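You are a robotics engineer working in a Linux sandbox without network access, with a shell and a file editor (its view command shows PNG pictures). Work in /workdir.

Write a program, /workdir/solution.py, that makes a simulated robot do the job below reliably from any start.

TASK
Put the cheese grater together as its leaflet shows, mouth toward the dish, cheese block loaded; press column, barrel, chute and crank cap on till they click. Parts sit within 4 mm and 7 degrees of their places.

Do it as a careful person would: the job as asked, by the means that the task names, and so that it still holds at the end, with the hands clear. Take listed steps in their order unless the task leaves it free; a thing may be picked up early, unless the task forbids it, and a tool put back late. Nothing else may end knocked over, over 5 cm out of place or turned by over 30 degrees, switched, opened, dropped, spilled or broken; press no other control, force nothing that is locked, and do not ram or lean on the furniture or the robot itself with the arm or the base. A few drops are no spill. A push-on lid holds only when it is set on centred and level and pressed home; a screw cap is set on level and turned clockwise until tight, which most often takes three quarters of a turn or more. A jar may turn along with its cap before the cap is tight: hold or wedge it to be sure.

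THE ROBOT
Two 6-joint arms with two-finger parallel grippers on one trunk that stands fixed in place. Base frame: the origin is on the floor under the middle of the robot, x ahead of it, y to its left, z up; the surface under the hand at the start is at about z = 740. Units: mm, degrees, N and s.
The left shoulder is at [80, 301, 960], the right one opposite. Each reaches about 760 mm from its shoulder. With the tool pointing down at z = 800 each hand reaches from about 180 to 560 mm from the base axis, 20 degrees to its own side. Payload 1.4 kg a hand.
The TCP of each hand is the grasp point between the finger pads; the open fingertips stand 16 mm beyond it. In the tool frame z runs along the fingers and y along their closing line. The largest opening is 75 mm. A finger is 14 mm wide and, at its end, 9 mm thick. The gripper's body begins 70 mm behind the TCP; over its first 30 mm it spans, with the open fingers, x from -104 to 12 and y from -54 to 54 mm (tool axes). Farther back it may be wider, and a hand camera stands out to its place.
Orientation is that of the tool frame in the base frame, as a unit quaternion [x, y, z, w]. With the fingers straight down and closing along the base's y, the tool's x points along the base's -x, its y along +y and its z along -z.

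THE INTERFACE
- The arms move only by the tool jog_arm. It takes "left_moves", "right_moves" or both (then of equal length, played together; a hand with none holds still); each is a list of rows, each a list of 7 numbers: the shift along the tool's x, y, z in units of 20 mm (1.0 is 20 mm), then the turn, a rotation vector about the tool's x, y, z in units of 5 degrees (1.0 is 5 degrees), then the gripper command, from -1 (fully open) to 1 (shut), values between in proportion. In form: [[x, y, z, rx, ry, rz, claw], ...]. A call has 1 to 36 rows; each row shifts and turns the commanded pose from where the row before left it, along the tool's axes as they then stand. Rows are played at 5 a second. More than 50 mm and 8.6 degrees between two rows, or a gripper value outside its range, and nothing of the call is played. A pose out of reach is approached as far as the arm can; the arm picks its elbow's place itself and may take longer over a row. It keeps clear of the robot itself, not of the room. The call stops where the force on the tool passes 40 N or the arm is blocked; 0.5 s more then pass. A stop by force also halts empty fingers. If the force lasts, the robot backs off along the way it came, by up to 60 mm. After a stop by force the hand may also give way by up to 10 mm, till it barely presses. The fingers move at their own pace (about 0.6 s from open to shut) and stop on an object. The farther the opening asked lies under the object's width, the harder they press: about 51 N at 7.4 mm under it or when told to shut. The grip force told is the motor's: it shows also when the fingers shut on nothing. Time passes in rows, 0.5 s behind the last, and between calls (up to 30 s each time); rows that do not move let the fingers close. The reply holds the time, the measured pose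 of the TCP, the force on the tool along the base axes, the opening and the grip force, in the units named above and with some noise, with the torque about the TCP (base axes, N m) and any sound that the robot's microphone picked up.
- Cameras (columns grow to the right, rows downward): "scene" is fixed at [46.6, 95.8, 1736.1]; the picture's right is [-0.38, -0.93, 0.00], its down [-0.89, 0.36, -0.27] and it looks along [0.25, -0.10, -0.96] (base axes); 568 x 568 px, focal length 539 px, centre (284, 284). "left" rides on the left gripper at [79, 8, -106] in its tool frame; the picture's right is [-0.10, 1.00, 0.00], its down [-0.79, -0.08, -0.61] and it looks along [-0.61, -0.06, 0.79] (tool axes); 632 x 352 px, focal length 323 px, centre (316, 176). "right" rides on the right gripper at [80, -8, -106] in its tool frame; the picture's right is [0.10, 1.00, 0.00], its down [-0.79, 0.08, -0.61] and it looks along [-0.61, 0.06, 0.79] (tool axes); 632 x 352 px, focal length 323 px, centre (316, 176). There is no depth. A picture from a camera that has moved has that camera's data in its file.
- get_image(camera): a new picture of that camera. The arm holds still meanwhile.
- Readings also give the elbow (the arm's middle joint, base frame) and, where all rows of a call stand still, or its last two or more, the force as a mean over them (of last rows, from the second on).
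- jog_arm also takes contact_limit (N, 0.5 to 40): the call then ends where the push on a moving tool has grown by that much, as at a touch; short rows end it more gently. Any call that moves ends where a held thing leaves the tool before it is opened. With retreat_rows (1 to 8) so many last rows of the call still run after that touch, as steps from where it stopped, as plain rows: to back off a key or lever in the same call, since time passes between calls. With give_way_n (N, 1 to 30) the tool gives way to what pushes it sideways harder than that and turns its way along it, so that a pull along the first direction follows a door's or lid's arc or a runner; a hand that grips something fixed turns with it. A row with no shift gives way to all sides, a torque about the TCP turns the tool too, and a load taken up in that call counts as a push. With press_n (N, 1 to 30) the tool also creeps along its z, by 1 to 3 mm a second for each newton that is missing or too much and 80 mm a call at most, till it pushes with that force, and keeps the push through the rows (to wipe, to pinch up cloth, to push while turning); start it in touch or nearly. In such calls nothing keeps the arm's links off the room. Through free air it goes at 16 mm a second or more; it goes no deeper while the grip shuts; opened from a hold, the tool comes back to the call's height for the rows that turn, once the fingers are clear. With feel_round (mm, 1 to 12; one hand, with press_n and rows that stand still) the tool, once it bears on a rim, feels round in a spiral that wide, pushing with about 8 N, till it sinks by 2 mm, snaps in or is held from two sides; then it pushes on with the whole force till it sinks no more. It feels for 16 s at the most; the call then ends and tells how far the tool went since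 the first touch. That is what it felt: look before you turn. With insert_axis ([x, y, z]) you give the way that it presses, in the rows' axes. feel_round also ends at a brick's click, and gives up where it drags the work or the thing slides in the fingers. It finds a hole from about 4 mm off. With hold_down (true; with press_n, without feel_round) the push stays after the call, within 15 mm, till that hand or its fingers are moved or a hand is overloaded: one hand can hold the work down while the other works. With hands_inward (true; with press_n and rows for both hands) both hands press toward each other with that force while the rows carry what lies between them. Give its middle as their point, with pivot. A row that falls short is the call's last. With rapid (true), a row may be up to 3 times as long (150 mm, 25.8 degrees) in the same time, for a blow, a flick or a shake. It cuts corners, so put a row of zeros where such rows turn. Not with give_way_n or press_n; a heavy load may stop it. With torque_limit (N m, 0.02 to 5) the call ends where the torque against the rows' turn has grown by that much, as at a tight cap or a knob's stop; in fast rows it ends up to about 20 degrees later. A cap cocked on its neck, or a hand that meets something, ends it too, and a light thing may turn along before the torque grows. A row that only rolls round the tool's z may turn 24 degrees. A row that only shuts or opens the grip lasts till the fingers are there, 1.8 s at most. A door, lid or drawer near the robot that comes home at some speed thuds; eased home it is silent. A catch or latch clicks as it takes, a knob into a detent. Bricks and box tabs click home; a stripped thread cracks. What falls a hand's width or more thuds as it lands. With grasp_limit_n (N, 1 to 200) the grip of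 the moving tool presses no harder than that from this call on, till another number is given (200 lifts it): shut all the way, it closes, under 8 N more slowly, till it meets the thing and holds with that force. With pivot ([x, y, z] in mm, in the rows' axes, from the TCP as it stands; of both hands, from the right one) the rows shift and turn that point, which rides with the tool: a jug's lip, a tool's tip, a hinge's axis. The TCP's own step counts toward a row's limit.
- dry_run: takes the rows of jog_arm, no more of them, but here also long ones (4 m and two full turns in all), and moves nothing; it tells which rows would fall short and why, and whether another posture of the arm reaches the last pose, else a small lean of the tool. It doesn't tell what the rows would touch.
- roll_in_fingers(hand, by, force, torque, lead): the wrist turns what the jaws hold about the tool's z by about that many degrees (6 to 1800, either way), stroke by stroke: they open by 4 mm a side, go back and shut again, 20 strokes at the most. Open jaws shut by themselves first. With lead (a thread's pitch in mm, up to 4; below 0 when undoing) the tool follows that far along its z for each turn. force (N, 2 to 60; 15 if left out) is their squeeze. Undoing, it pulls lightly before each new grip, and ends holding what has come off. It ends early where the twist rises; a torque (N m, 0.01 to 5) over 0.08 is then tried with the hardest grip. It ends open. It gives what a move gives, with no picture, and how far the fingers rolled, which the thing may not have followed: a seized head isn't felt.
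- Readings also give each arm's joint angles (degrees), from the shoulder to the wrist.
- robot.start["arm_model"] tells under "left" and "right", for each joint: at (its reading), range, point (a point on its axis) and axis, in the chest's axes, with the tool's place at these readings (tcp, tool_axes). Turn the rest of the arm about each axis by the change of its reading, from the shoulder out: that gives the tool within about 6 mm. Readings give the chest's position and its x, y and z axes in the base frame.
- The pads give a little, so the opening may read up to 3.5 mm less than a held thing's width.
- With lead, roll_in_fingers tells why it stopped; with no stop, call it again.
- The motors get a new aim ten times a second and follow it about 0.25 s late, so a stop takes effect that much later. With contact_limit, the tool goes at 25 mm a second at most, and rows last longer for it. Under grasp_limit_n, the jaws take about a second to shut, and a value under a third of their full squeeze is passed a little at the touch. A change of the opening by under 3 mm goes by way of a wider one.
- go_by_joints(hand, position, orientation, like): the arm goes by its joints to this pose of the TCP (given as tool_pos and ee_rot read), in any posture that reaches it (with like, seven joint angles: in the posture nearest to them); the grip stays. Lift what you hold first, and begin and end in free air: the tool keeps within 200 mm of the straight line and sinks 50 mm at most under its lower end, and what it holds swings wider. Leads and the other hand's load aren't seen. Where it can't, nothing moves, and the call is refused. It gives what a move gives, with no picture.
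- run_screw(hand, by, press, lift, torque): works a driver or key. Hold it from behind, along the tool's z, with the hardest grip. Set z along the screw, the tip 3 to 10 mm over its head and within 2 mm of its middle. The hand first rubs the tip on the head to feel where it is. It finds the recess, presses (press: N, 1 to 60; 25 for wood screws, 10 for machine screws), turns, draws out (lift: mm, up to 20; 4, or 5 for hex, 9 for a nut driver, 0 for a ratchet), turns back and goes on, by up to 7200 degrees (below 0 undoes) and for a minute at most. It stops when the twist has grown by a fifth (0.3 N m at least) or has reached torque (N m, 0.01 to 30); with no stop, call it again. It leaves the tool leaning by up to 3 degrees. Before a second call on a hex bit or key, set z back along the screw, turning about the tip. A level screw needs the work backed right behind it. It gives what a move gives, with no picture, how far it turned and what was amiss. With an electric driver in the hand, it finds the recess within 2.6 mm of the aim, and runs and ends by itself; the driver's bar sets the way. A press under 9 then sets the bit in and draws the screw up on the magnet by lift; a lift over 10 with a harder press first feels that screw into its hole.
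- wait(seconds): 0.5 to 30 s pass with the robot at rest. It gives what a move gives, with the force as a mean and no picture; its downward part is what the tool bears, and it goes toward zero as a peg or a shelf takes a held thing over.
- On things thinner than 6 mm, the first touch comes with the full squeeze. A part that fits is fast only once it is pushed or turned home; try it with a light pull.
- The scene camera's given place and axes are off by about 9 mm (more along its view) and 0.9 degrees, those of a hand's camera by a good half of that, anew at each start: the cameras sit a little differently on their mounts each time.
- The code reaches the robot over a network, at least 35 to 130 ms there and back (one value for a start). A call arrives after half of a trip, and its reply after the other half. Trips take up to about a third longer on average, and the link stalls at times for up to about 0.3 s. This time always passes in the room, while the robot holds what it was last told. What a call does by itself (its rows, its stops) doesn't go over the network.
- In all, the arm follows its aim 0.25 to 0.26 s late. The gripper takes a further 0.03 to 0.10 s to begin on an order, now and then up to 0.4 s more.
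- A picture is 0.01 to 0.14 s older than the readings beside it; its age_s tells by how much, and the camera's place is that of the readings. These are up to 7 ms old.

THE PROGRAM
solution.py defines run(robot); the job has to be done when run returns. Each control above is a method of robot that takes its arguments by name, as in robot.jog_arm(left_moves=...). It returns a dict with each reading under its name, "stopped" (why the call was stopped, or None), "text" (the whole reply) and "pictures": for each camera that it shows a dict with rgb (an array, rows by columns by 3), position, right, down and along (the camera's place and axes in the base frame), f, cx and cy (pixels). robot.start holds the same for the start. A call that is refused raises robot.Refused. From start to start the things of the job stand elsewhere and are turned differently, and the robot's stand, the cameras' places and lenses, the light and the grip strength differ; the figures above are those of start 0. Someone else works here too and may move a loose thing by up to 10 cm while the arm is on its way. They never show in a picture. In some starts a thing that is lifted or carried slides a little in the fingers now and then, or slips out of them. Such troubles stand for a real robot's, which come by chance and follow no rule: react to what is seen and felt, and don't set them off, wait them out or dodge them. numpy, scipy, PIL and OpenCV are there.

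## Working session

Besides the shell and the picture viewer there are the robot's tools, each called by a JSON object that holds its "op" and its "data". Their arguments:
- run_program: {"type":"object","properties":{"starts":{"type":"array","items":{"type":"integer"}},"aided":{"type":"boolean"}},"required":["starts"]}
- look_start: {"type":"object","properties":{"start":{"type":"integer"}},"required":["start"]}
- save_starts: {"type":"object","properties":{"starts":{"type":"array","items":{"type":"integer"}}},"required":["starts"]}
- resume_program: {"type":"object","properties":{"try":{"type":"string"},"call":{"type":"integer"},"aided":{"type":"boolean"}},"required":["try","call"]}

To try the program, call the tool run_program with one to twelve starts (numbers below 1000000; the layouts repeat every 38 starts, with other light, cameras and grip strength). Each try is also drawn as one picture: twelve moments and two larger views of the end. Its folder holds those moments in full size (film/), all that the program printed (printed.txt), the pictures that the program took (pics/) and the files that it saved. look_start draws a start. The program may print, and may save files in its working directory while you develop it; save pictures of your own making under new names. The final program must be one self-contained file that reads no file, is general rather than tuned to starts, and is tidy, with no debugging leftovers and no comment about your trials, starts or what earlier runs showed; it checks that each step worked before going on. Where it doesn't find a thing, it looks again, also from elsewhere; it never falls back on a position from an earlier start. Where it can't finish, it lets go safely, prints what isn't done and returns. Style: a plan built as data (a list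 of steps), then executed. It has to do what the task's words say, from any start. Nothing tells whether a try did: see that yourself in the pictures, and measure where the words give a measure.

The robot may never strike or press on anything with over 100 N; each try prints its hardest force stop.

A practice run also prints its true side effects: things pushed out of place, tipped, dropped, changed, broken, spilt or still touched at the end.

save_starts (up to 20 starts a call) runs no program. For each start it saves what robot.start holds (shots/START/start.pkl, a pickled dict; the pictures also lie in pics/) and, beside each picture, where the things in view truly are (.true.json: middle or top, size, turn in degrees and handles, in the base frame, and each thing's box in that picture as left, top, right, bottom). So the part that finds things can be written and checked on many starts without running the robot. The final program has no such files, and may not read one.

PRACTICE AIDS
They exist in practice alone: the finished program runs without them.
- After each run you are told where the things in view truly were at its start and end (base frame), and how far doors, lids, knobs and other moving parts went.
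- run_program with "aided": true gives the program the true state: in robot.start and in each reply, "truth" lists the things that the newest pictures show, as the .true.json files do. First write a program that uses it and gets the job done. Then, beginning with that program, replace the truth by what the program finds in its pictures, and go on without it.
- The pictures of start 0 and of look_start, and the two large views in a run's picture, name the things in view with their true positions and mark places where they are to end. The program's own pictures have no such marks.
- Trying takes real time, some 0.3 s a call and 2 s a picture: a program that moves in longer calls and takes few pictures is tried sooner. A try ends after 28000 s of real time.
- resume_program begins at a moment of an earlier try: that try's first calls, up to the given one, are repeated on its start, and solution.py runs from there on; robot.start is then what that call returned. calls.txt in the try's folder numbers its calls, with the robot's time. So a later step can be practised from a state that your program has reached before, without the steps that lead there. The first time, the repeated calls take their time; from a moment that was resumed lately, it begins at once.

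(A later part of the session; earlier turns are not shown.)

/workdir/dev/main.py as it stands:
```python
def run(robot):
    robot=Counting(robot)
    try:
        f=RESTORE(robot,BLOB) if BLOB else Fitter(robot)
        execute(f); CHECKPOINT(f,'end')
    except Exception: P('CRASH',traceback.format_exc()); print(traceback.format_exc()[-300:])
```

```bash
cd /workdir && ls && wc -l src/* && cat build.py
```

```text
build.py
dev
pics
runs
shots
solution.py
src
start0
view
   132 src/a_geometry.py
   168 src/b_shape.py
    94 src/c_parts.py
   273 src/d_view.py
   196 src/e_belief.py
   123 src/f_scene.py
   142 src/g_space.py
    98 src/h_grasps.py
   290 src/i_driver.py
   155 src/j_cell.py
   180 src/k_planner.py
   262 src/l_skills.py
   314 src/m_fitting.py
   118 src/z_main.py
  2545 total
"""python build.py final | dev [devmain.py] [checkpoint.bin]"""
import sys,glob,base64
HEAD='''"""Puts the cheese grater together as its leaflet shows."""

from dataclasses import dataclass
from itertools import compress, islice

import cv2
import numpy as np
from numpy.linalg import inv, norm
from scipy.linalg import block_diag
from scipy.spatial import ConvexHull
from scipy.spatial.distance import cdist
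from scipy.spatial.transform import Rotation
'''
src='\n\n'.join([HEAD]+[open(f).read() for f in sorted(glob.glob('/workdir/src/[a-z]_*.py'))])
if sys.argv[1]=='final':
    src=''.join(l for l in src.splitlines(True) if not l.rstrip().endswith('# dev'))
else:
    src+='\n'+open('/workdir/dev/devlog.py').read()
    src+='\nBLOB=%r\n'%(base64.b64encode(open(sys.argv[3],'rb').read()).decode() if len(sys.argv)>3 else None)
    src+=open(sys.argv[2] if len(sys.argv)>2 else '/workdir/dev/main.py').read()
compile(src,'solution.py','exec')
open('/workdir/solution.py','w').write(src)
print(len(src.splitlines()),'lines')
```

```bash
cd /workdir && cat src/m_fitting.py src/z_main.py
```

```text
# ---------------------------------------------------------------- putting the parts together

class Joining:
    """A held part on its way to its seat."""

    def __init__(self, seat, at, hand, base, clicks):
        self.seat, self.at, self.hand, self.part, self.base, self.clicks = seat, at, hand, hand.held, base, clicks
        self.aside, self.twist, self.backing = np.zeros(3), 0.0, None

    def track(self):
        there, tip = self.base.world() @ self.at, np.array(self.seat.tip, float)
        end = pose(self.aside) @ there @ pose(tip) @ spin(Z, self.twist) @ pose(-tip) @ inv(self.part.local)
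        return Track(self.hand, end, self.seat.way * there[:3, 2], apply(self.part.local, tip), self.backing)


class Fitter(Handler):
    def __init__(self, robot):
        super().__init__(robot)
        self.seated, self.snapped, self.pops_before = set(), [], {}

    def listen(self, reply):
        pops = self.pops
        super().listen(reply)
        for part in self.snapped * (self.pops > pops):
            if isinstance(part.bearer, Part):
                self.belief.forget(part.slot, spread(1, 1, 1.5, 2.5, 2.5, 1), 1.0)

    def costs_at(self, seat):
        """A seat's costs for the grasps of both hands. An arm should not cross the grater to get at its mouth,
        and for a push on the drum the other hand must be able to hold against it."""
        def handicap(hand):
            if seat.part == "drum":
                return 9 * (apply(inv(self.parts["barrel"].world()), shoulder(hand.side))[0] > 0)
            return 99 * (seat.base == "drum" and self.backing_scores(self.other(hand), self.space()).max() < 0)

        return np.hstack([seat.costs(self.grasps[seat.part].poses) + handicap(hand) for hand in self.hands])

    def fetch(self, seat):
        """Gets the part into a hand, held so that it can go on its seat."""
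        part, base = self.parts[seat.part], self.parts[seat.base]
        for _ in range(6):
            if not self.parts_found():
                self.find_parts()
            if seat.part == "drum":
                self.read_square()
            goals = base.world() @ seat.variants() @ shift(z=-seat.way * seat.left)
            away = -seat.way * goals[0, :3, 2] * (seat.depth - seat.left + 25)
            lift = away if part.bearer else LIFT
            wish = part, lift, goals, away, self.costs_at(seat)
            move = self.choose(*wish)
            if move.score < 22 and self.make_room(wish, move.score):
                continue
            if move.score < -30:
                self.rake(part)
                continue
            self.pick(part, move, lift)
            if move.stop is None:
                return move
            self.set_down(move.hand, move.stop)
        raise Setback(f"the {part.name} could not be taken the right way")

    def hover(self, joining):
        """Holds the part before its seat and looks at the two with both cameras."""
        hand, foot = joining.hand, self.parts["foot"]
        grater, planned = [part for part in self.scene.known() if part is foot or isinstance(part.bearer, Part)], foot.world()
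        track, sightings = joining.track(), sum(part.sightings for part in grater)
        self.go(hand, track.at(joining.seat.depth + 25))
        self.inspect(hand)
        self.look_across(hand, apply(track.at(joining.seat.depth + 10), track.point))
        if max(apart(planned, foot.world())) > 10 or sum(part.sightings for part in grater) == sightings:
            foot.sightings = 0
            raise Setback("the grater is not where it was")
        if joining.seat.base == "drum":
            joining.backing = self.back_drum([self.other(hand)])
            joining.clicks = self.clicks
        else:
            self.park(self.other(hand))

    def check_joints(self, joining):
        if any(self.may_be_undone(part) for part in self.snapped if part is not joining.part):
            raise Setback("a joint of the grater has popped open")

    def engage(self, joining):
        """Lines the part up with its seat and takes it in as far as a light push does."""
        hand, seat = joining.hand, joining.seat
        for reach in (2.6, 3.4, 4.2):
            self.check_joints(joining)
            self.creep(hand, joining.track().at(seat.depth + 9), 9)
            self.inspect(hand)
            track = joining.track()
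            self.line_up(track, seat.depth + 2, 0.6, 3.6)
            LOG("press", self, joining, "lined")  # dev
            self.slide(track, seat.depth - seat.bite - 1.5, 4, 1.5)
            LOG("press", self, joining, "touched")  # dev
            if self.feel_round(track, seat.depth - seat.bite, reach, 2.5 * (seat.period > 30)):
                joining.aside = -joining.track().aside()
                self.slide(track, seat.left, 4, 3 if seat.left else 2)
                LOG("press", self, joining, "engaged")  # dev
                if track.left() < seat.left + seat.slack or self.clicks > joining.clicks:
                    return track
            LOG("press", self, joining, "missed")  # dev
            self.relax(hand)
        raise Setback(f"the {seat.part} did not go in")

    def lower(self, joining, track):
        """Lets the part come to rest."""
        if not joining.seat.left:
            self.slide(track, -3, 4, 1.5)
        return track

    def all_clicked(self, part):
        return self.clicks - self.pops >= len({*self.snapped, part})

    def drive(self, joining, track):
        """Presses harder and harder till this part has clicked, and any that had come undone below it; then presses it firmly upright."""
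        for _ in range(5):
            if not self.all_clicked(joining.part) or track.left() > 2.5:
                self.slide(track, -4, joining.seat.push, 1.2)
        barrel = joining.base
        if barrel.name == "barrel" and (lean := lean_of(barrel.local)) > 1.2:
            barrel.local = pose(barrel.local[:3, 3]) @ spin(Z, yaw_of(barrel.local))
            self.belief.forget(barrel.slot, spread(0.5, 0.5, 1, lean / 2, lean / 2, 0.5), 1.0)
            track = joining.track()
        self.slide(track, -4, 18, 1.2)
        return track

    def stands_straight(self, seat):
        return lean_of(self.parts[seat.base].local) < 2

    def twist_on(self, joining, track):
        """Tries the crank at other turns till it takes the square, and then turns it to hang down."""
        clear = max(track.short() + 2, 10.5)
        for twist in (7, -7, 14, -14, 22, -22, 32, -32, 42, None):
            if track.left() < 4:
                break
            if twist is None:
                raise Setback("the crank did not take the square")
            self.relax(joining.hand)
            self.check_joints(joining)
            joining.twist = twist
            track = joining.track()
            self.line_up(track, clear, 0.8, 3)
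            self.slide(track, 0, 4, 1.5)
            LOG("press", self, joining, f"twist {twist}")  # dev
        self.slide(track, -1.5, 4, 1.5)
        self.relax(joining.hand)
        joining.base.roll(joining.twist)
        down = -joining.base.world()[2, :2]
        joining.twist = np.clip(np.degrees(np.arctan2(down[1], down[0])), -25, 25)
        upright = joining.track()
        if leeway(joining.hand.joints_at(np.array([upright.end, upright.end @ shift(z=-HOVER)]))).min() > 2:
            self.creep(joining.hand, upright.at(track.short()), 3, track.point)
            joining.base.roll(joining.twist)
        joining.twist = 0
        return joining.track()

    def pinch(self, joining, track):
        """Presses the cap on against the other hand; as long as nothing is heard, eases off and presses anew, a little harder."""
        track.backing = joining.backing or self.back_drum([self.other(joining.hand)])
        heard = self.clicks + self.pops
        for newtons in np.linspace(13, joining.seat.push, 3):
            if self.clicks + self.pops > heard or self.clicks > joining.clicks and self.all_clicked(joining.part):
                break
            self.squeeze(track, newtons)
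            self.relax(*self.hands)
        return track

    def has_snapped(self, joining, track):
        """Whether the part has clicked on. After a pop the click may have been that other joint's; then a light pull tries the cap."""
        if self.clicks == joining.clicks or self.all_clicked(joining.part):
            return self.all_clicked(joining.part)
        return not self.pulls_free(track) if track.backing else track.short() < 3.5

    def may_be_undone(self, part):
        """Whether a joint has popped since the part was last pressed, and pressing it could make that good."""
        uppermost = [snapped for snapped in self.snapped if snapped.name != "cap"][-1:]
        short_of_clicks = self.clicks - self.pops < len(self.snapped)
        return short_of_clicks and self.pops > self.pops_before[part] and (part.name == "cap" or part in uppermost)

    def fitted(self, seat):
        part = self.parts[seat.part]
        if part not in self.seated or not isinstance(part.bearer, Part):
            return False
        return part in self.snapped and not self.may_be_undone(part) if seat.push else part.misses < 2 or self.held_fast(part)

    def held_fast(self, part):
        return self.parts["cap" if part.name in ("drum", "crank") else part.name] in self.snapped

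    def fit(self, seat):
        """Puts a part on its seat; one that is there already is first pressed again, or looked at again."""
        part, base = self.parts[seat.part], self.parts[seat.base]
        if part.bearer is base and (part.sightings < 2 or not seat.push):
            self.confirm(seat)
        if part.bearer is base and seat.push and (part in self.snapped or seat.offset(part.local)[0] < 6):
            return self.press_again(seat)
        if part.bearer is base and seat.part == "drum" and not self.fitted(seat):
            self.push_drum_home()
            return self.confirm(seat)
        if self.fitted(seat) or not self.parts_found():
            return
        if seat.part == "crank":
            self.read_square()
        move = self.fetch(seat)
        joining = Joining(seat, seat.variants()[move.goal], move.hand, base, self.clicks)
        self.hover(joining)
        self.complete(joining, self.engage(joining))

    def press_again(self, seat):
        part = self.parts[seat.part]
        move = self.choose(part, 0 * Z, part.world()[None], 0 * Z, self.costs_at(seat)[0])
        if move.score == -np.inf:
            raise Setback(f"no grasp presses the {part.name} home")
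        at = min(seat.variants(), key=lambda at: apart(at, part.local)[1])
        self.seize(part, move)
        joining = Joining(seat, at, move.hand, self.parts[seat.base], self.clicks)
        move.hand.haven = joining.track().at(seat.depth + 25)
        self.complete(joining, joining.track())

    def complete(self, joining, track):
        """Takes an engaged part home, leaves it there and looks how it sits."""
        seat, part = joining.seat, joining.part
        self.pops_before[part] = self.pops
        try:
            track = getattr(self, seat.finish)(joining, track)
        except Setback:
            if track.left() > 3.5 and self.clicks == joining.clicks and part not in self.snapped:
                raise
        LOG("press", self, joining, "finished")  # dev
        self.relax(*self.hands)
        LOG("press", self, joining, "relaxed")  # dev
        if seat.push and part not in self.snapped:
            if self.has_snapped(joining, track):
                self.snapped.append(part)
            elif seat.part == "cap":
                raise Setback("the cap did not click")
        self.leave(joining, track.short() * (seat.part != "cheese"))
        self.confirm(seat)
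        LOG("seated", self, part, joining.at)  # dev

    def leave(self, joining, short):
        """Lets go of a part on its seat and takes the hands away; the drum is first pushed the rest of the way."""
        seat = joining.seat
        joining.part.put(joining.base, joining.at @ shift(z=-seat.way * short), spread(1, 1, 2, 1.5, 1.5, 3))
        self.release(joining.hand)
        self.withdraw(joining.hand)
        self.withdraw(self.other(joining.hand))
        if seat.part == "drum" and "drum" in self.look(joining.hand):
            self.push_drum_home()
        self.loosen()

    def confirm(self, seat):
        """Looks, if need be from several sides, how the part sits; if it is not seen there, looks whether it fell."""
        part = self.parts[seat.part]
        hand = min(self.hands, key=lambda hand: apart(hand.world(), part.world())[0])
        seen = part.name in self.look(hand)
        for side in spokes(3):
            if seen and seat.holds(part.local):
                break
            self.belief.forget(part.slot, spread(1.5, 1.5, 2, 2, 2, 2) * (1 if seen or seat.push else 4), 1.0)
            self.park(self.other(hand))
            there = part.world()
            seen |= part.name in self.look_at(hand, apply(there, part.shape.middle), 210, side=0.6 * side + Z - seat.way * there[:3, 2])
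        if not seen and (part not in self.snapped or self.may_be_undone(part)):
            felt = part.bearer, part.local
            part.lose(toppled=True)
            self.sweep(part.known, 10)
            if not part.known():
                part.put(*felt, spread(1, 1, 2, 1.5, 1.5, 3))
            elif part in self.snapped:
                self.snapped.remove(part)
        part.misses = 0
        self.seated.discard(part)
        if part.bearer and (seat.holds(part.local) or self.held_fast(part)):
            self.seated.add(part)

    def loosen(self):
        """Allows for what a push may have done to the parts that are together."""
        for part in self.scene.known():
            if part.name == "foot":
                self.belief.forget(part.slot, spread(0.7, 0.7, 0, 0, 0, 0.4), 1.0)
            elif isinstance(part.bearer, Part):
                self.belief.forget(part.slot, spread(0.5, 0.5, 0.5, 0.5, 0.5, 0.5), 1.0)

    def flange(self):
        return pose(self.parts["drum"].world()[:3, 3], (self.parts["barrel"].world() @ spin(Y, 90))[:3, :3])

    def backing_scores(self, hand, space):
        return self.grasps["flange"].rate(hand, space, self.flange()[None], -20 * self.flange()[:3, 2])[0]

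    def push_drum_home(self):
        self.withdraw(self.back_drum(self.hands).hand)

    def back_drum(self, hands):
        """Sets two fingertips against the drum's flange, pushes it home and keeps a light push on it."""
        drum, grasps, axis = self.parts["drum"], self.grasps["flange"], self.flange()[:3, 2]
        spaces = [self.space(hand=hand) for hand in hands]
        if self.other(hands[0]).held:
            spaces[0].balls = np.vstack([spaces[0].balls, carried(pose(-40 * axis), spaces[0].balls)])
        scores = np.array([self.backing_scores(hand, space) for hand, space in zip(hands, spaces)])
        LOG("backing", self, scores.max(1))  # dev
        if scores.max() == -np.inf:
            raise Setback("no hand gets behind the drum")
        side, k = np.unravel_index(scores.argmax(), scores.shape)
        hand = hands[side]
        self.set_gap(hand, 47)
        self.go(hand, pose(-20 * axis) @ self.flange() @ grasps.poses[k])
        self.look(hand)
        track = Track(hand, self.flange() @ grasps.poses[k], axis, 16 * Z)
        self.line_up(track, 0, 0.9, 7)
        self.slide(track, drum.local[0, 3] + DRUM_HOME - 3.5, 3, 1.3)
        track.end = track.at(track.left())
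        drum.local[0, 3] = -DRUM_HOME
        self.belief.forget(drum.slot, spread(0.5, 0.5, 2, 0.5, 0.5, 0), 1.0)
        return track
# ---------------------------------------------------------------- the job

@dataclass
class Seat:
    """Where a part goes on its base, and how.

    It fits `at` a pose, again after each `period` of turn, and within `play` of those. Its `tip` goes in by `depth` along
    `way` times its z, and has found the way in after `bite`. The hand takes it on till `left` remains, or `slack` more;
    `finish` names what is done then, with `push` newtons at most."""
    part: str
    base: str
    at: np.ndarray
    period: float
    depth: float
    finish: str
    push: float = 0
    way: int = -1
    bite: float = 4.5
    left: float = 0
    slack: float = np.inf
    tip: tuple = (0, 0, 0)
    play: tuple = (0,)

    def variants(self):
        return self.at @ spin(Z, grid(np.arange(0, 360, self.period), self.play).sum(1))

    def offset(self, local):
        """How far a part's tip is from its place on the base, and how much the part leans."""
        off = inv(self.at) @ local
        return norm(apply(off, np.array(self.tip)) - self.tip), lean_of(off)

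    def holds(self, local):
        return np.all(np.less(self.offset(local), (3.8, 6)))

    def costs(self, grasps):
        """For each variant and grasp: for being turned, for a seat out of the camera's sight, and for pushing askew."""
        ahead = apply(inv(grasps), self.tip + 15 * self.way * Z) - (80, 0, -106)
        blind = np.clip(np.degrees(np.arctan2(ahead[:, 0], ahead[:, 2])) + 14, 0, 20) * (self.way < 0)
        askew = lean_of(self.way * grasps)
        return 0.6 * np.abs(grid(np.arange(0, 360, self.period), self.play)[:, 1:]) + 0.5 * blind + 0.002 * self.push * askew


BENDING, DRUM_HOME = 0.15, 41.4
SQUEEZE = {"cheese": 15, "dish": 20}
SEATS = [
    Seat("dish", "foot", shift(-35.5, 0, 13.1), 30, 7, "lower"),
    Seat("column", "foot", shift(45, 0, 17.6), 90, 19, "drive", push=28),
    Seat("barrel", "foot", shift(41, 0, 71.6), 360, 15, "drive", push=28),
    Seat("drum", "barrel", shift(-DRUM_HOME, 0, 48) @ spin(Y, 90), 90, 60, "lower", way=1, bite=9, left=9, slack=15,
         tip=(0, 0, 68), play=(0, 5, -5, 12, -12, 25, -25)),
    Seat("crank", "drum", shift(25.2, 0, 76.3), 360, 20, "twist_on", tip=(-25.2, 0, 0)),
    Seat("cap", "drum", shift(z=86), 30, 10, "pinch", push=21, slack=4.2),
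    Seat("chute", "barrel", shift(4, 0, 79.2), 180, 7, "drive", push=28),
    Seat("cheese", "chute", shift(z=-7.5), 180, 50.5, "lower", left=32, slack=10),
    Seat("pusher", "chute", shift(z=28.5), 180, 14.5, "lower"),
]


@dataclass(eq=False)
class Step:
    """One step of the plan: what it is for, what does it, and what tells that it is done.

    It may fail `tries` times; after that the job goes on without it if it only `helps`."""
    aim: str
    do: callable
    done: callable
    details: tuple = ()
    tries: int = 6
    helps: bool = False


PLAN = [
    Step("find the parts", Fitter.find_parts, Fitter.parts_found, tries=4),
    Step("stand up the parts that have toppled", Fitter.stand_up, Fitter.all_upright, helps=True),
    Step("stand the foot where both hands can work", Fitter.move_foot, Fitter.foot_stands_well, helps=True),
    Step("move the parts over which the grater would grow", Fitter.give_grater_room, Fitter.grater_has_room, tries=3, helps=True),
    *[Step(f"put the {seat.part} in its place", Fitter.fit, Fitter.fitted, (seat,)) for seat in SEATS],
    Step("press the grater upright", Fitter.press_again, Fitter.stands_straight, (SEATS[6],), tries=2, helps=True),
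    Step("take the hands away", Fitter.stand_clear, Fitter.hands_clear),
]


def attempt(action, *details):
    """Tells whether an action ran to its end, and prints why if it did not."""
    try:
        action(*details)
        return True
    except Exception as setback:
        print(f"setback: {setback}")
        LOG("SETBACK", None, traceback.format_exc(limit=-6))  # dev
        return False


def run(robot):
    execute(Fitter(robot))


def execute(fitter):
    """Always does the first step that is not done, so that what comes undone is done again."""
    tried = dict.fromkeys(PLAN, 0.0)

    def due(step):
        return not (step.helps and tried[step] >= step.tries or step.done(fitter, *step.details))

    while (step := next(filter(due, PLAN), None)) and tried[step] < step.tries:
        fitter.restlessness = min(4 * int(tried[step]), 10)
        CHECKPOINT(fitter, step.aim)  # dev
        if attempt(step.do, fitter, *step.details):
            tried[step] += 0.5 if due(step) else 0.15
        else:
            tried[step] += 1
            any(attempt(fitter.recover) for _ in range(4))
    if step:
        attempt(fitter.stand_clear)
        left = [later for later in PLAN if later.details and not later.helps and not later.done(fitter, *later.details)]
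        print("not done:", "; ".join(later.aim for later in left or [step]))
    else:
        print("the grater is put together")
```

```bash
cd /workdir && cat src/i_driver.py; W=170 dev/sm.sh 037_start277 'SETBACK\|PRESS' | tail -60
```

```text
# ---------------------------------------------------------------- moving the arms

class Hand(Linkage):
    """One arm. Each joint trails its aim by `lag` degrees: by its friction, and by what it pushes.

    `haven` is a pose in free air to which the hand can go straight back."""

    FRICTION = np.array([0.08, 0.16, 0.15, 0.6, 0.55, 0.5])
    STIFFNESS = np.array([6, 6, 6, 0.45, 0.45, 0.45])

    def __init__(self, belief, name, start):
        super().__init__(belief, SIDES[name])
        self.name, self.claw, self.lag = name, -1.0, np.zeros(6)
        self.held, self.move, self.grip = None, None, 0.0
        self.read(start)
        self.haven = self.world()
        picture = start["pictures"][name]
        given = pose(picture["position"], Rotation.from_matrix(np.c_[picture["right"], picture["down"], picture["along"]]).as_matrix())
        self.camera = Body(belief)
        self.camera.put(self, inv(self.reading) @ given, spread(3, 3, 7, 0.3, 0.3, 0.3))

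    def read(self, reply):
        self.reading = pose(reply[self.name + "_tool_pos"], Rotation.from_quat(reply[self.name + "_ee_rot"]).as_matrix())
        self.angles = np.delete(reply[self.name + "_joint angles"], 2)
        self.gap = max(reply[self.name + "_finger_gap"], 0.0)
        self.force = np.array(reply[self.name + "_contact_force"])
        q = joints_for(self.side, self.reading)
        self.moved_to(q if np.isfinite(q).all() else self.angles)

    def notice_loss(self):
        """Gives up what it held if the fingers have shut on nothing; tells whether they have."""
        lost = self.held is not None and self.gap < 2
        if lost:
            self.held.lose(toppled=True)
            self.held = None
        return lost

    def load_balls(self):
        """The balls of the fingers and of what they hold."""
        load = [carried(self.held.local, self.held.shape.balls)] if self.held else []
        return np.vstack([finger_balls(self.gap), *load])

    def balls(self):
        return arm_balls(self.frames, self.load_balls())

    def idle_lag(self, turns=0.0):
        return np.clip(self.lag + turns, -self.FRICTION, self.FRICTION)

    def hang_free(self, travelled):
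        """Takes it that the tool touches nothing. The aims scatter from move to move, so a short one tells only a share."""
        self.lag += min(0.3 + travelled / 22, 1) * (self.idle_lag() - self.lag)

    def turns_for(self, target, point, force=np.zeros(3)):
        """How the aims must change for a point of the tool to reach its place in a true pose, and to push there.

        A wrist joint is not turned back for a trifle: the big joints make up for it."""
        here = apply(self.world(), point)
        levers = np.array([np.cross(T[:3, :3] @ axis, here - T[:3, 3]) for T, axis in zip(self.frames, joint_axes(self.side))]).T
        turns = self.joints_at(target) - self.joints_at(self.world())
        if not np.isfinite(turns).all():
            raise Setback(f"the {self.name} hand does not reach there")
        turns[3:] *= ((turns * self.lag > 0) | (np.abs(turns) > 0.5))[3:]
        miss = apply(target, point) - apply(self.frames_at(self.q + turns)[-1], point)
        turns[:3] += np.linalg.lstsq(np.radians(levers[:, :3]), miss, rcond=0.06)[0]
        turns += force @ levers / 1000 / self.STIFFNESS
        return np.where(np.abs(turns) > 0.02, turns + self.FRICTION * np.sign(turns), self.idle_lag()) - self.lag


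@dataclass
class Track:
    """A hand's straight way to a true pose of its TCP. `point` of the tool is kept on it, and pushes with `push`.

    `backing` is the track of another hand that holds against the push; the aim lies `bias` beside the track."""
    hand: Hand
    end: np.ndarray
    way: np.ndarray
    point: np.ndarray
    backing: "Track" = None
    push: float = 0.0
    idle: float = 2.5
    bias: np.ndarray = (0, 0, 0)

    def at(self, short):
        return pose(-short * self.way) @ self.end

    def miss(self):
        return apply(self.end, self.point) - apply(self.hand.world(), self.point)

    def short(self):
        return self.miss() @ self.way

    def aside(self):
        return self.miss() - self.short() * self.way

    def yield_sideways(self):
        """Moves the track over to where the point is."""
        self.end = pose(-self.aside()) @ self.end

    def resistance(self):
        return max(-self.hand.force @ self.way - self.idle, 0)

    def yielded(self):
        return max(self.backing.left(), 0) if self.backing else 0

    def gap(self):
        """How far there is to go, with what the backing has yielded."""
        return self.short() + self.yielded()

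    def left(self):
        """How far there truly is to go, allowing also for the arm's bending."""
        return self.gap() + BENDING * self.resistance()

    def turns(self, short):
        return self.hand.turns_for(pose(self.bias) @ self.at(short), self.point, self.push * self.way)


class Driver:
    """Plays paths on the robot and keeps the readings up to date."""

    ROW = np.array([20.0, 20, 20, 5, 5, 5])

    def __init__(self, robot, belief):
        self.robot, self.clicks, self.pops = robot, 0, 0
        self.hands = [Hand(belief, name, robot.start) for name in SIDES]

    def other(self, hand):
        return self.hands[hand is self.hands[0]]

    def listen(self, reply):
        """Counts the joints that have snapped shut, and those that have popped open."""
        heard = " ".join(line for line in reply["text"].splitlines() if line.startswith("heard"))
        self.clicks, self.pops = self.clicks + heard.count("snap"), self.pops + heard.count("pop")

    def jog(self, paths, still=1, **options):
        """Takes the aims of each hand's joints through a list of changes, and then stands still for some rows."""
        rows, angles = {}, {hand: hand.angles for hand in paths}
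        for hand, path in paths.items():
            poses = linkage(hand.side, hand.q + hand.lag + np.vstack([np.zeros(6), *path]))[-1]
            steps = [to_step(step) for step in inv(poses[:-1]) @ poses[1:]] + [np.zeros(6)] * still
            rows[hand.name + "_moves"] = [[*map(float, step / self.ROW), hand.claw] for step in steps]
        for first in range(0, len(steps), 36):
            try:
                reply = self.robot.jog_arm(**{name: moves[first:first + 36] for name, moves in rows.items()}, **options)
            except self.robot.Refused as refusal:
                raise Setback(f"a move was refused: {refusal}") from refusal
            for hand in self.hands:
                hand.read(reply)
            self.listen(reply)
            LOG("jog", self, rows, options, reply)  # dev
            if reply["stopped"]:
                for hand in paths:
                    hand.lag = np.zeros(6)
                if any(len(path) or hand.held for hand, path in paths.items()):
                    raise Setback(f"a move was stopped: {reply['stopped']}")
        for hand, path in paths.items():
            hand.lag = hand.lag + (path[-1] if len(path) else 0) - (hand.angles - angles[hand])

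    def nudge(self, turns):
        """Changes the aims of each hand's joints in a straight line."""
        count = max(int(np.abs(turn * (1.5, 1.5, 1.3, 0.8, 0.7, 0.5)).max() / 2.5) for turn in turns.values()) + 1
        self.jog({hand: np.outer(np.arange(1, count + 1) / count, turn) for hand, turn in turns.items()})

    def set_gap(self, hand, gap, **options):
        claw = float(np.clip(1 - 2 * gap / OPEN, -1, 1))
        if claw != hand.claw:
            hand.claw = claw
            self.jog({hand: []}, still=3, **options)

    def follow(self, hand, route):
        """Goes through joint angles in free air, easing in and out."""
        line = np.vstack([joint_line(a, b, 0.3) for a, b in zip(route, route[1:])])
        readings = linkage(hand.side, line)[-1]
        distances, angles = apart(readings[:-1], readings[1:])
        along = np.r_[0, np.cumsum(np.maximum(distances / (26 if hand.held else 36), angles / 6.5))]
        rows, at = [line[0]], 0.0
        while at < along[-1]:
            at += min(1, 0.35 + 0.5 * at, 0.2 + 0.4 * (along[-1] - at))
            rows.append(line[min(np.searchsorted(along, at), len(along) - 1)])
        hand.lag = hand.idle_lag()
        try:
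            self.jog({hand: np.array(rows[1:] or rows) - line[0]})
        finally:
            hand.haven = hand.world()
        for turns in np.diff(rows, axis=0):
            hand.lag = hand.idle_lag(turns)

    def step_to(self, hand, target, point=np.zeros(3)):
        """One short move through free air to a true pose of the TCP."""
        way = target[:3, 3] - hand.world()[:3, 3]
        self.nudge({hand: hand.turns_for(target, point)})
        LOG("step", self, hand, target, point)  # dev
        if norm(hand.force) > 13 and hand.force @ unit(way) < -8 and (target - hand.world())[:3, 3] @ unit(way) > 1.5:
            self.relax(hand)
            raise Setback(f"the {hand.name} hand met something")
        hand.hang_free(norm(way))

    def creep(self, hand, target, pace, point=np.zeros(3)):
        """Goes straight to a true pose in short moves, each of which makes up for the last one's error."""
        start = hand.world()
        step = to_step(inv(start) @ target)
        count = int(max(norm(step[:3]) / pace, norm(step[3:]) / 6)) + 1
        for k in range(1, count + 1):
            self.step_to(hand, start @ from_step(step * k / count), point)

    def line_up(self, track, short, within, pace):
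        """Comes to a place on a track, with the track's point this near to the line."""
        self.creep(track.hand, track.at(short), pace, track.point)
        track.idle += min(track.resistance(), 6)
        for tries in range(8):
            misses = norm(track.aside()), 0.5 * abs(track.short() - short), 0.5 * apart(track.hand.world(), track.end)[1]
            if max(misses) < within * (1 + 0.1 * tries):
                break
            self.step_to(track.hand, track.at(short), track.point)

    def slide(self, track, short, newtons, pace):
        """Goes on along a track till it is this short of the end, a joint is heard, or this force gets it no farther."""
        heard, stalls = self.clicks + self.pops, 0
        for _ in range(80):
            before = track.gap()
            if track.left() < short + 0.3 or self.clicks + self.pops > heard or stalls > 1 or track.resistance() > newtons + 2:
                break
            step = np.clip(track.left() - short, 0.8, pace)
            self.nudge({track.hand: track.turns(track.short() - step)})
            LOG("slide", self, track)  # dev
            if before - track.gap() > 0.45 * step:
                track.push, stalls = max(track.push - 1, 0), 0
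            else:
                stalls += track.push >= newtons - 2
                track.push = min(1.15 * track.push + 1.5, newtons - 2)

    def feel_round(self, track, short, reach, twist):
        """Slides in a spiral over a rim, twisting to and fro, till the track goes on to this depth; tells whether it did."""
        hand, centre, yielded = track.hand, apply(track.end, track.point), track.yielded()
        end, rim, first, drag, pops = track.end, track.gap(), unit(np.cross(track.way, (0.6, 0.5, 0.6))), 1.0, self.pops
        for k in range(int(np.pi * reach ** 2)):
            if track.left() < short or self.pops > pops:
                break
            radius, reached = np.sqrt((k + 1) / np.pi), min(track.gap(), rim)
            aside = radius * turning(360 * radius * track.way) @ first
            track.end = pose(centre + aside) @ spin(track.way, twist * np.sin(1.1 * k)) @ pose(-centre) @ end
            wanted = track.aside()
            self.nudge({hand: hand.turns_for(track.at(reached - yielded - 0.7), track.point, 1.5 * track.way + drag * unit(wanted))})
            drag = np.clip(drag + 1.5 * track.aside() @ wanted / (wanted @ wanted + 0.2) - 0.2, 0, 3.5)
            LOG("feel", self, track, aside, drag)  # dev
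            if reached - track.gap() > 0.9:
                track.yield_sideways()
                self.slide(track, short - 1.5, 4, 1.5)
        track.yield_sideways()
        return track.left() < short

    def squeeze(self, track, newtons):
        """Pushes harder and harder till a joint is heard. The backing keeps its place and pushes back no harder than that."""
        backing, heard, excess = track.backing, self.clicks + self.pops, 0.0
        for side in (track, backing):
            side.yield_sideways()
            side.bias = np.zeros(3)
        for push in np.arange(2, newtons, 1.5):
            if self.clicks + self.pops > heard or max(norm(hand.force) for hand in self.hands) > 29:
                break
            excess = np.clip(excess + 0.4 * (backing.resistance() - track.resistance() - 5), 0, 0.5 * push)
            track.push, backing.push = push, push - excess
            for side in (track, backing):
                side.bias = np.clip(side.bias + 0.5 * side.aside(), (-4, -4, -1), (4, 4, 1))
            self.nudge({track.hand: track.turns(track.short() - 0.5), backing.hand: backing.turns(-BENDING * backing.push)})
            LOG("slide", self, track)  # dev
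            LOG("slide", self, backing)  # dev

    def pulls_free(self, track):
        """Whether a light pull takes a hand well back along its track."""
        back = Track(track.hand, track.at(track.short() + 12), -track.way, track.point)
        self.slide(back, 0, 4, 2)
        LOG("pull", self, round(back.short(), 1))  # dev
        free = back.short() < 3
        self.relax(track.hand)
        return free

    def relax(self, *hands):
        """Takes the push off."""
        for share in (0.5, 0.7, 1, 1, 1):
            if all(np.all(np.abs(hand.lag) < hand.FRICTION + 0.08) for hand in hands):
                break
            self.nudge({hand: -share * hand.lag for hand in hands})

    def picture(self, hand):
        self.jog({hand: []})
        reply = self.robot.get_image(camera=hand.name)
        self.listen(reply)
        if "heard" in reply["text"]: LOG("heard in picture", self, reply["text"][-100:])  # dev
        picture = reply["pictures"][hand.name]
        return View(picture["rgb"], picture["f"], (picture["cx"] - 0.5, picture["cy"] - 0.5))
[96] PRESS finished dish left 1.4 [ 1. -0.3 0. -0.3 -0.1 0. ] F [ 2. 1.2 11.6] clicks 0 0
[101] PRESS relaxed dish left 1.5 [ 2. 0.1 1.5 -0.4 -0.2 0.1] F [-4.1 3.5 -0.1] clicks 0 0
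[142] PRESS lined column left 20.6 [ 0.5 0.2 20.6 -0.2 -0.3 0.4] F [-2.2 1. -0.6] clicks 0 0
[147] PRESS touched column left 12.7 [-0.2 0.6 12.7 -0.2 -0.3 0.2] F [-1. -0.3 0.8] clicks 0 0
[151] PRESS engaged column left 1.2 [-0.6 0.4 0.4 -0.3 -0.3 0.2] F [-5.5 3.5 8. ] clicks 1 0
[160] PRESS finished column left 1.5 [-1.3 -0.8 -1.5 -0.3 0.2 0.1] F [-2. 1.4 22.5] clicks 1 0
[163] PRESS relaxed column left 0.8 [-0.4 0.3 0.4 -0.3 -0.1 0.1] F [-2.4 1.2 5.1] clicks 1 0
[206] PRESS lined barrel left 16.1 [ 0.2 0. 16.1 -0.1 -0.2 -0.1] F [ 2.4 -2.5 0.7] clicks 1 0
[213] PRESS touched barrel left 8.3 [ 0.4 -0.5 8.1 -0.2 -0.4 -0.1] F [0.6 0. 4. ] clicks 1 0
[217] PRESS engaged barrel left 6.2 [ 0.3 -0.1 5. -0.1 -0.2 -0.2] F [ 1.1 -0.5 10.9] clicks 1 0
[229] PRESS finished barrel left 1.7 [ 0.6 1.5 -1.5 0.2 -0. -0.3] F [-1.1 1.7 23.5] clicks 2 0
[232] PRESS relaxed barrel left 1.3 [-0.7 0.1 1.3 0.3 0.4 -0.3] F [-1.5 1.2 1.8] clicks 2 0
[268] SETBACK sees_held < way_down < set_down < fetch < fetch2 < fit :: the drum slipped from the fingers
[596] SETBACK fetch < fetch2 < fit < attempt :: the drum could not be taken the right way
[645] PRESS lined drum left 61.5 [ 0.1 0.5 -61.5 0. -0.1 0.3] F [ 2.8 -0.1 -1.5] clicks 2 0
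[651] PRESS touched drum left 48 [ -0.8 -0.3 -47.8 -0.3 -0.2 0.1] F [-4.5 -2.5 -0.7] clicks 2 0
[662] PRESS engaged drum left 7.5 [-1.3 0.2 -7.3 -0.2 0.1 0.1] F [-3.8 -3.4 -1.4] clicks 2 0
[662] PRESS finished drum left 7.5 [-1.3 0.2 -7.3 -0.2 0.1 0.1] F [-3.8 -3.4 -1.4] clicks 2 0
[665] PRESS relaxed drum left 7.5 [-1.4 0.5 -7.5 -0.2 0.2 0.3] F [ 1.4 0.9 -0.2] clicks 2 0
[832] PRESS lined crank left 21.1 [-0.2 1.1 20.9 -0.4 0.2 0.9] F [ 2.7 1.5 -0.4] clicks 2 0
[836] PRESS touched crank left 13.5 [-0.1 0.3 13.5 0. -0. -0.9] F [ 3. 1.5 -2.3] clicks 2 0
[843] PRESS engaged crank left -0 [-0.4 0.3 -0.1 -0.3 0.2 0.2] F [ 2.9 1. -0.8] clicks 2 0
[852] PRESS finished crank left -0.5 [-0.8 0. -0.6 -0.1 0. -0.1] F [-2.1 2.5 0.5] clicks 2 0
[857] PRESS relaxed crank left -0 [-1.4 -0. -0.9 -0. 0. 0.6] F [-1. -0.4 -0.6] clicks 2 0
[913] PRESS lined cap left 10.8 [-0.3 0.5 10.8 -0.1 0.1 0.4] F [-0.8 -0.1 -0.9] clicks 2 0
[917] PRESS touched cap left 11 [-0.2 -1. 9.8 0.2 -0.3 -0.4] F [1.1 6.3 1. ] clicks 2 0
[938] PRESS missed cap left 11 [ 1.7 -2.3 9.4 0.1 -0.5 -0.3] F [ 3.3 4.9 -1.4] clicks 2 0
[947] PRESS lined cap left 11.9 [-0.3 0.2 11.5 0.2 0. -0.3] F [ 3.2 1.6 -1.8] clicks 2 0
[952] PRESS touched cap left 10.5 [ 0.2 -0.6 8.4 -0.3 0.1 0.3] F [ 0.8 7.5 -0.1] clicks 2 0
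[988] PRESS missed cap left 11.1 [ 4.1 -0.8 8.3 -0. -0.3 -0.2] F [ 0.7 5.2 -1.7] clicks 2 0
[997] PRESS lined cap left 12.7 [-0.2 -0.3 12.5 -0.2 0.4 -0.3] F [ 3.2 1.5 -1.7] clicks 2 0
[1002] PRESS touched cap left 10.8 [ 0.2 -0.5 9.4 -0.1 -0.1 -0.1] F [2.6 6.5 0.1] clicks 2 0
[1057] PRESS missed cap left 10.5 [ 2. 4.1 8.9 0.1 -0.3 -0.6] F [2.6 6.2 0.9] clicks 2 0
[1058] SETBACK engage < fit < attempt :: the cap did not go in
[1137] PRESS lined cap left 11 [-0.8 -0.4 11. 0.3 -0. 0.4] F [-3.4 -0.5 0.9] clicks 2 0
[1142] PRESS touched cap left 9.1 [ 0.1 -0.5 8.2 -0.1 -0.1 0.1] F [-1.4 4.7 1.8] clicks 2 0
[1147] PRESS missed cap left 8.4 [ 1. -1.2 8. -0.1 -0.3 -0.6] F [-3.4 2.4 2.1] clicks 2 1
[1148] SETBACK check_joints < engage < fit < attempt :: a joint of the grater has popped open
[1205] PRESS finished barrel left 0.2 [ 0.6 5.1 -2.9 1.1 0.3 0.2] F [ 3.1 4.4 22.8] clicks 3 1
[1208] PRESS relaxed barrel left 1.5 [-0.7 1.9 1.5 0.7 1.1 0.4] F [ 4.5 -1.7 1.4] clicks 3 1
[1300] PRESS lined cap left 12 [-0.1 0.1 12. 0. -0.2 0. ] F [-2. -0.6 2.9] clicks 3 1
[1304] PRESS touched cap left 3.8 [ 0.3 0.1 3.8 0.1 -0.4 0.1] F [-2.3 0.1 1.7] clicks 3 1
[1309] PRESS engaged cap left 1.2 [ 0.3 -0.1 0.2 0.3 0. 0.2] F [0.1 6.4 2. ] clicks 3 1
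[1316] PRESS finished cap left 0.2 [ 0.7 0.2 -0.3 0.3 0. -0.7] F [ 5.3 3.1 -1. ] clicks 4 1
[1316] PRESS relaxed cap left 0.2 [ 0.7 0.2 -0.3 0.3 0. -0.7] F [ 5.3 3.1 -1. ] clicks 4 1
[1361] PRESS lined chute left 8.7 [ 0.6 -0.4 8.7 -0.2 -0.2 0.5] F [-3.6 -3. -0.2] clicks 4 1
[1364] PRESS touched chute left 0.3 [ 0.3 -0.5 0.3 -0.2 -0.2 -0.1] F [2.1 2.3 2.4] clicks 5 1
[1365] PRESS engaged chute left -0.1 [ 0.1 -0.6 -0.6 -0.2 -0.2 -0.1] F [1.5 1.2 5.5] clicks 5 1
[1377] PRESS finished chute left -2.5 [-1.5 -0.2 -5.7 0.3 0.3 -0.4] F [-4.1 -2.2 23.8] clicks 5 1
[1381] PRESS relaxed chute left -0.3 [ 0.2 -1.7 -0.3 0.4 -0.5 -0.4] F [-1.8 -0.2 2. ] clicks 5 1
[1428] PRESS lined cheese left 53.2 [ 0.5 0.6 53.2 0. 0.1 0.2] F [-2.2 -4.8 -1.7] clicks 5 1
[1433] PRESS touched cheese left 42.4 [-1.8 2.1 42.4 0.5 0.5 0.3] F [-0.2 1.8 0.2] clicks 5 1
[1437] PRESS engaged cheese left 31.5 [-1.9 1. 31.5 0.3 -0.4 -0.1] F [3.3 5.5 0.5] clicks 5 1
[1437] PRESS finished cheese left 31.5 [-1.9 1. 31.5 0.3 -0.4 -0.1] F [3.3 5.5 0.5] clicks 5 1
[1442] PRESS relaxed cheese left 30 [-3.1 -1.7 30. 0.3 -0.6 -0.4] F [2.4 4.5 2.5] clicks 5 1
[1489] PRESS lined pusher left 15.1 [-0.2 0.2 15.1 0.1 -0.1 -0. ] F [ 3.9 0.1 -0.5] clicks 5 1
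[1495] PRESS touched pusher left 7.3 [-0.5 0.4 7.3 0.2 -0.1 0.3] F [ 2.2 -0.1 0.6] clicks 5 1
[1499] PRESS engaged pusher left -0 [-2.6 0.9 -0. -0. 0.5 -0. ] F [-2.3 0.8 1.8] clicks 5 1
[1503] PRESS finished pusher left -0.4 [-2.7 1.2 -0.6 0.6 0.4 0.1] F [-1.2 0.9 3.4] clicks 5 1
[1505] PRESS relaxed pusher left 0.3 [-4.1 1.5 0.2 0.4 1. -0. ] F [3.8 0. 3.2] clicks 5 1
```

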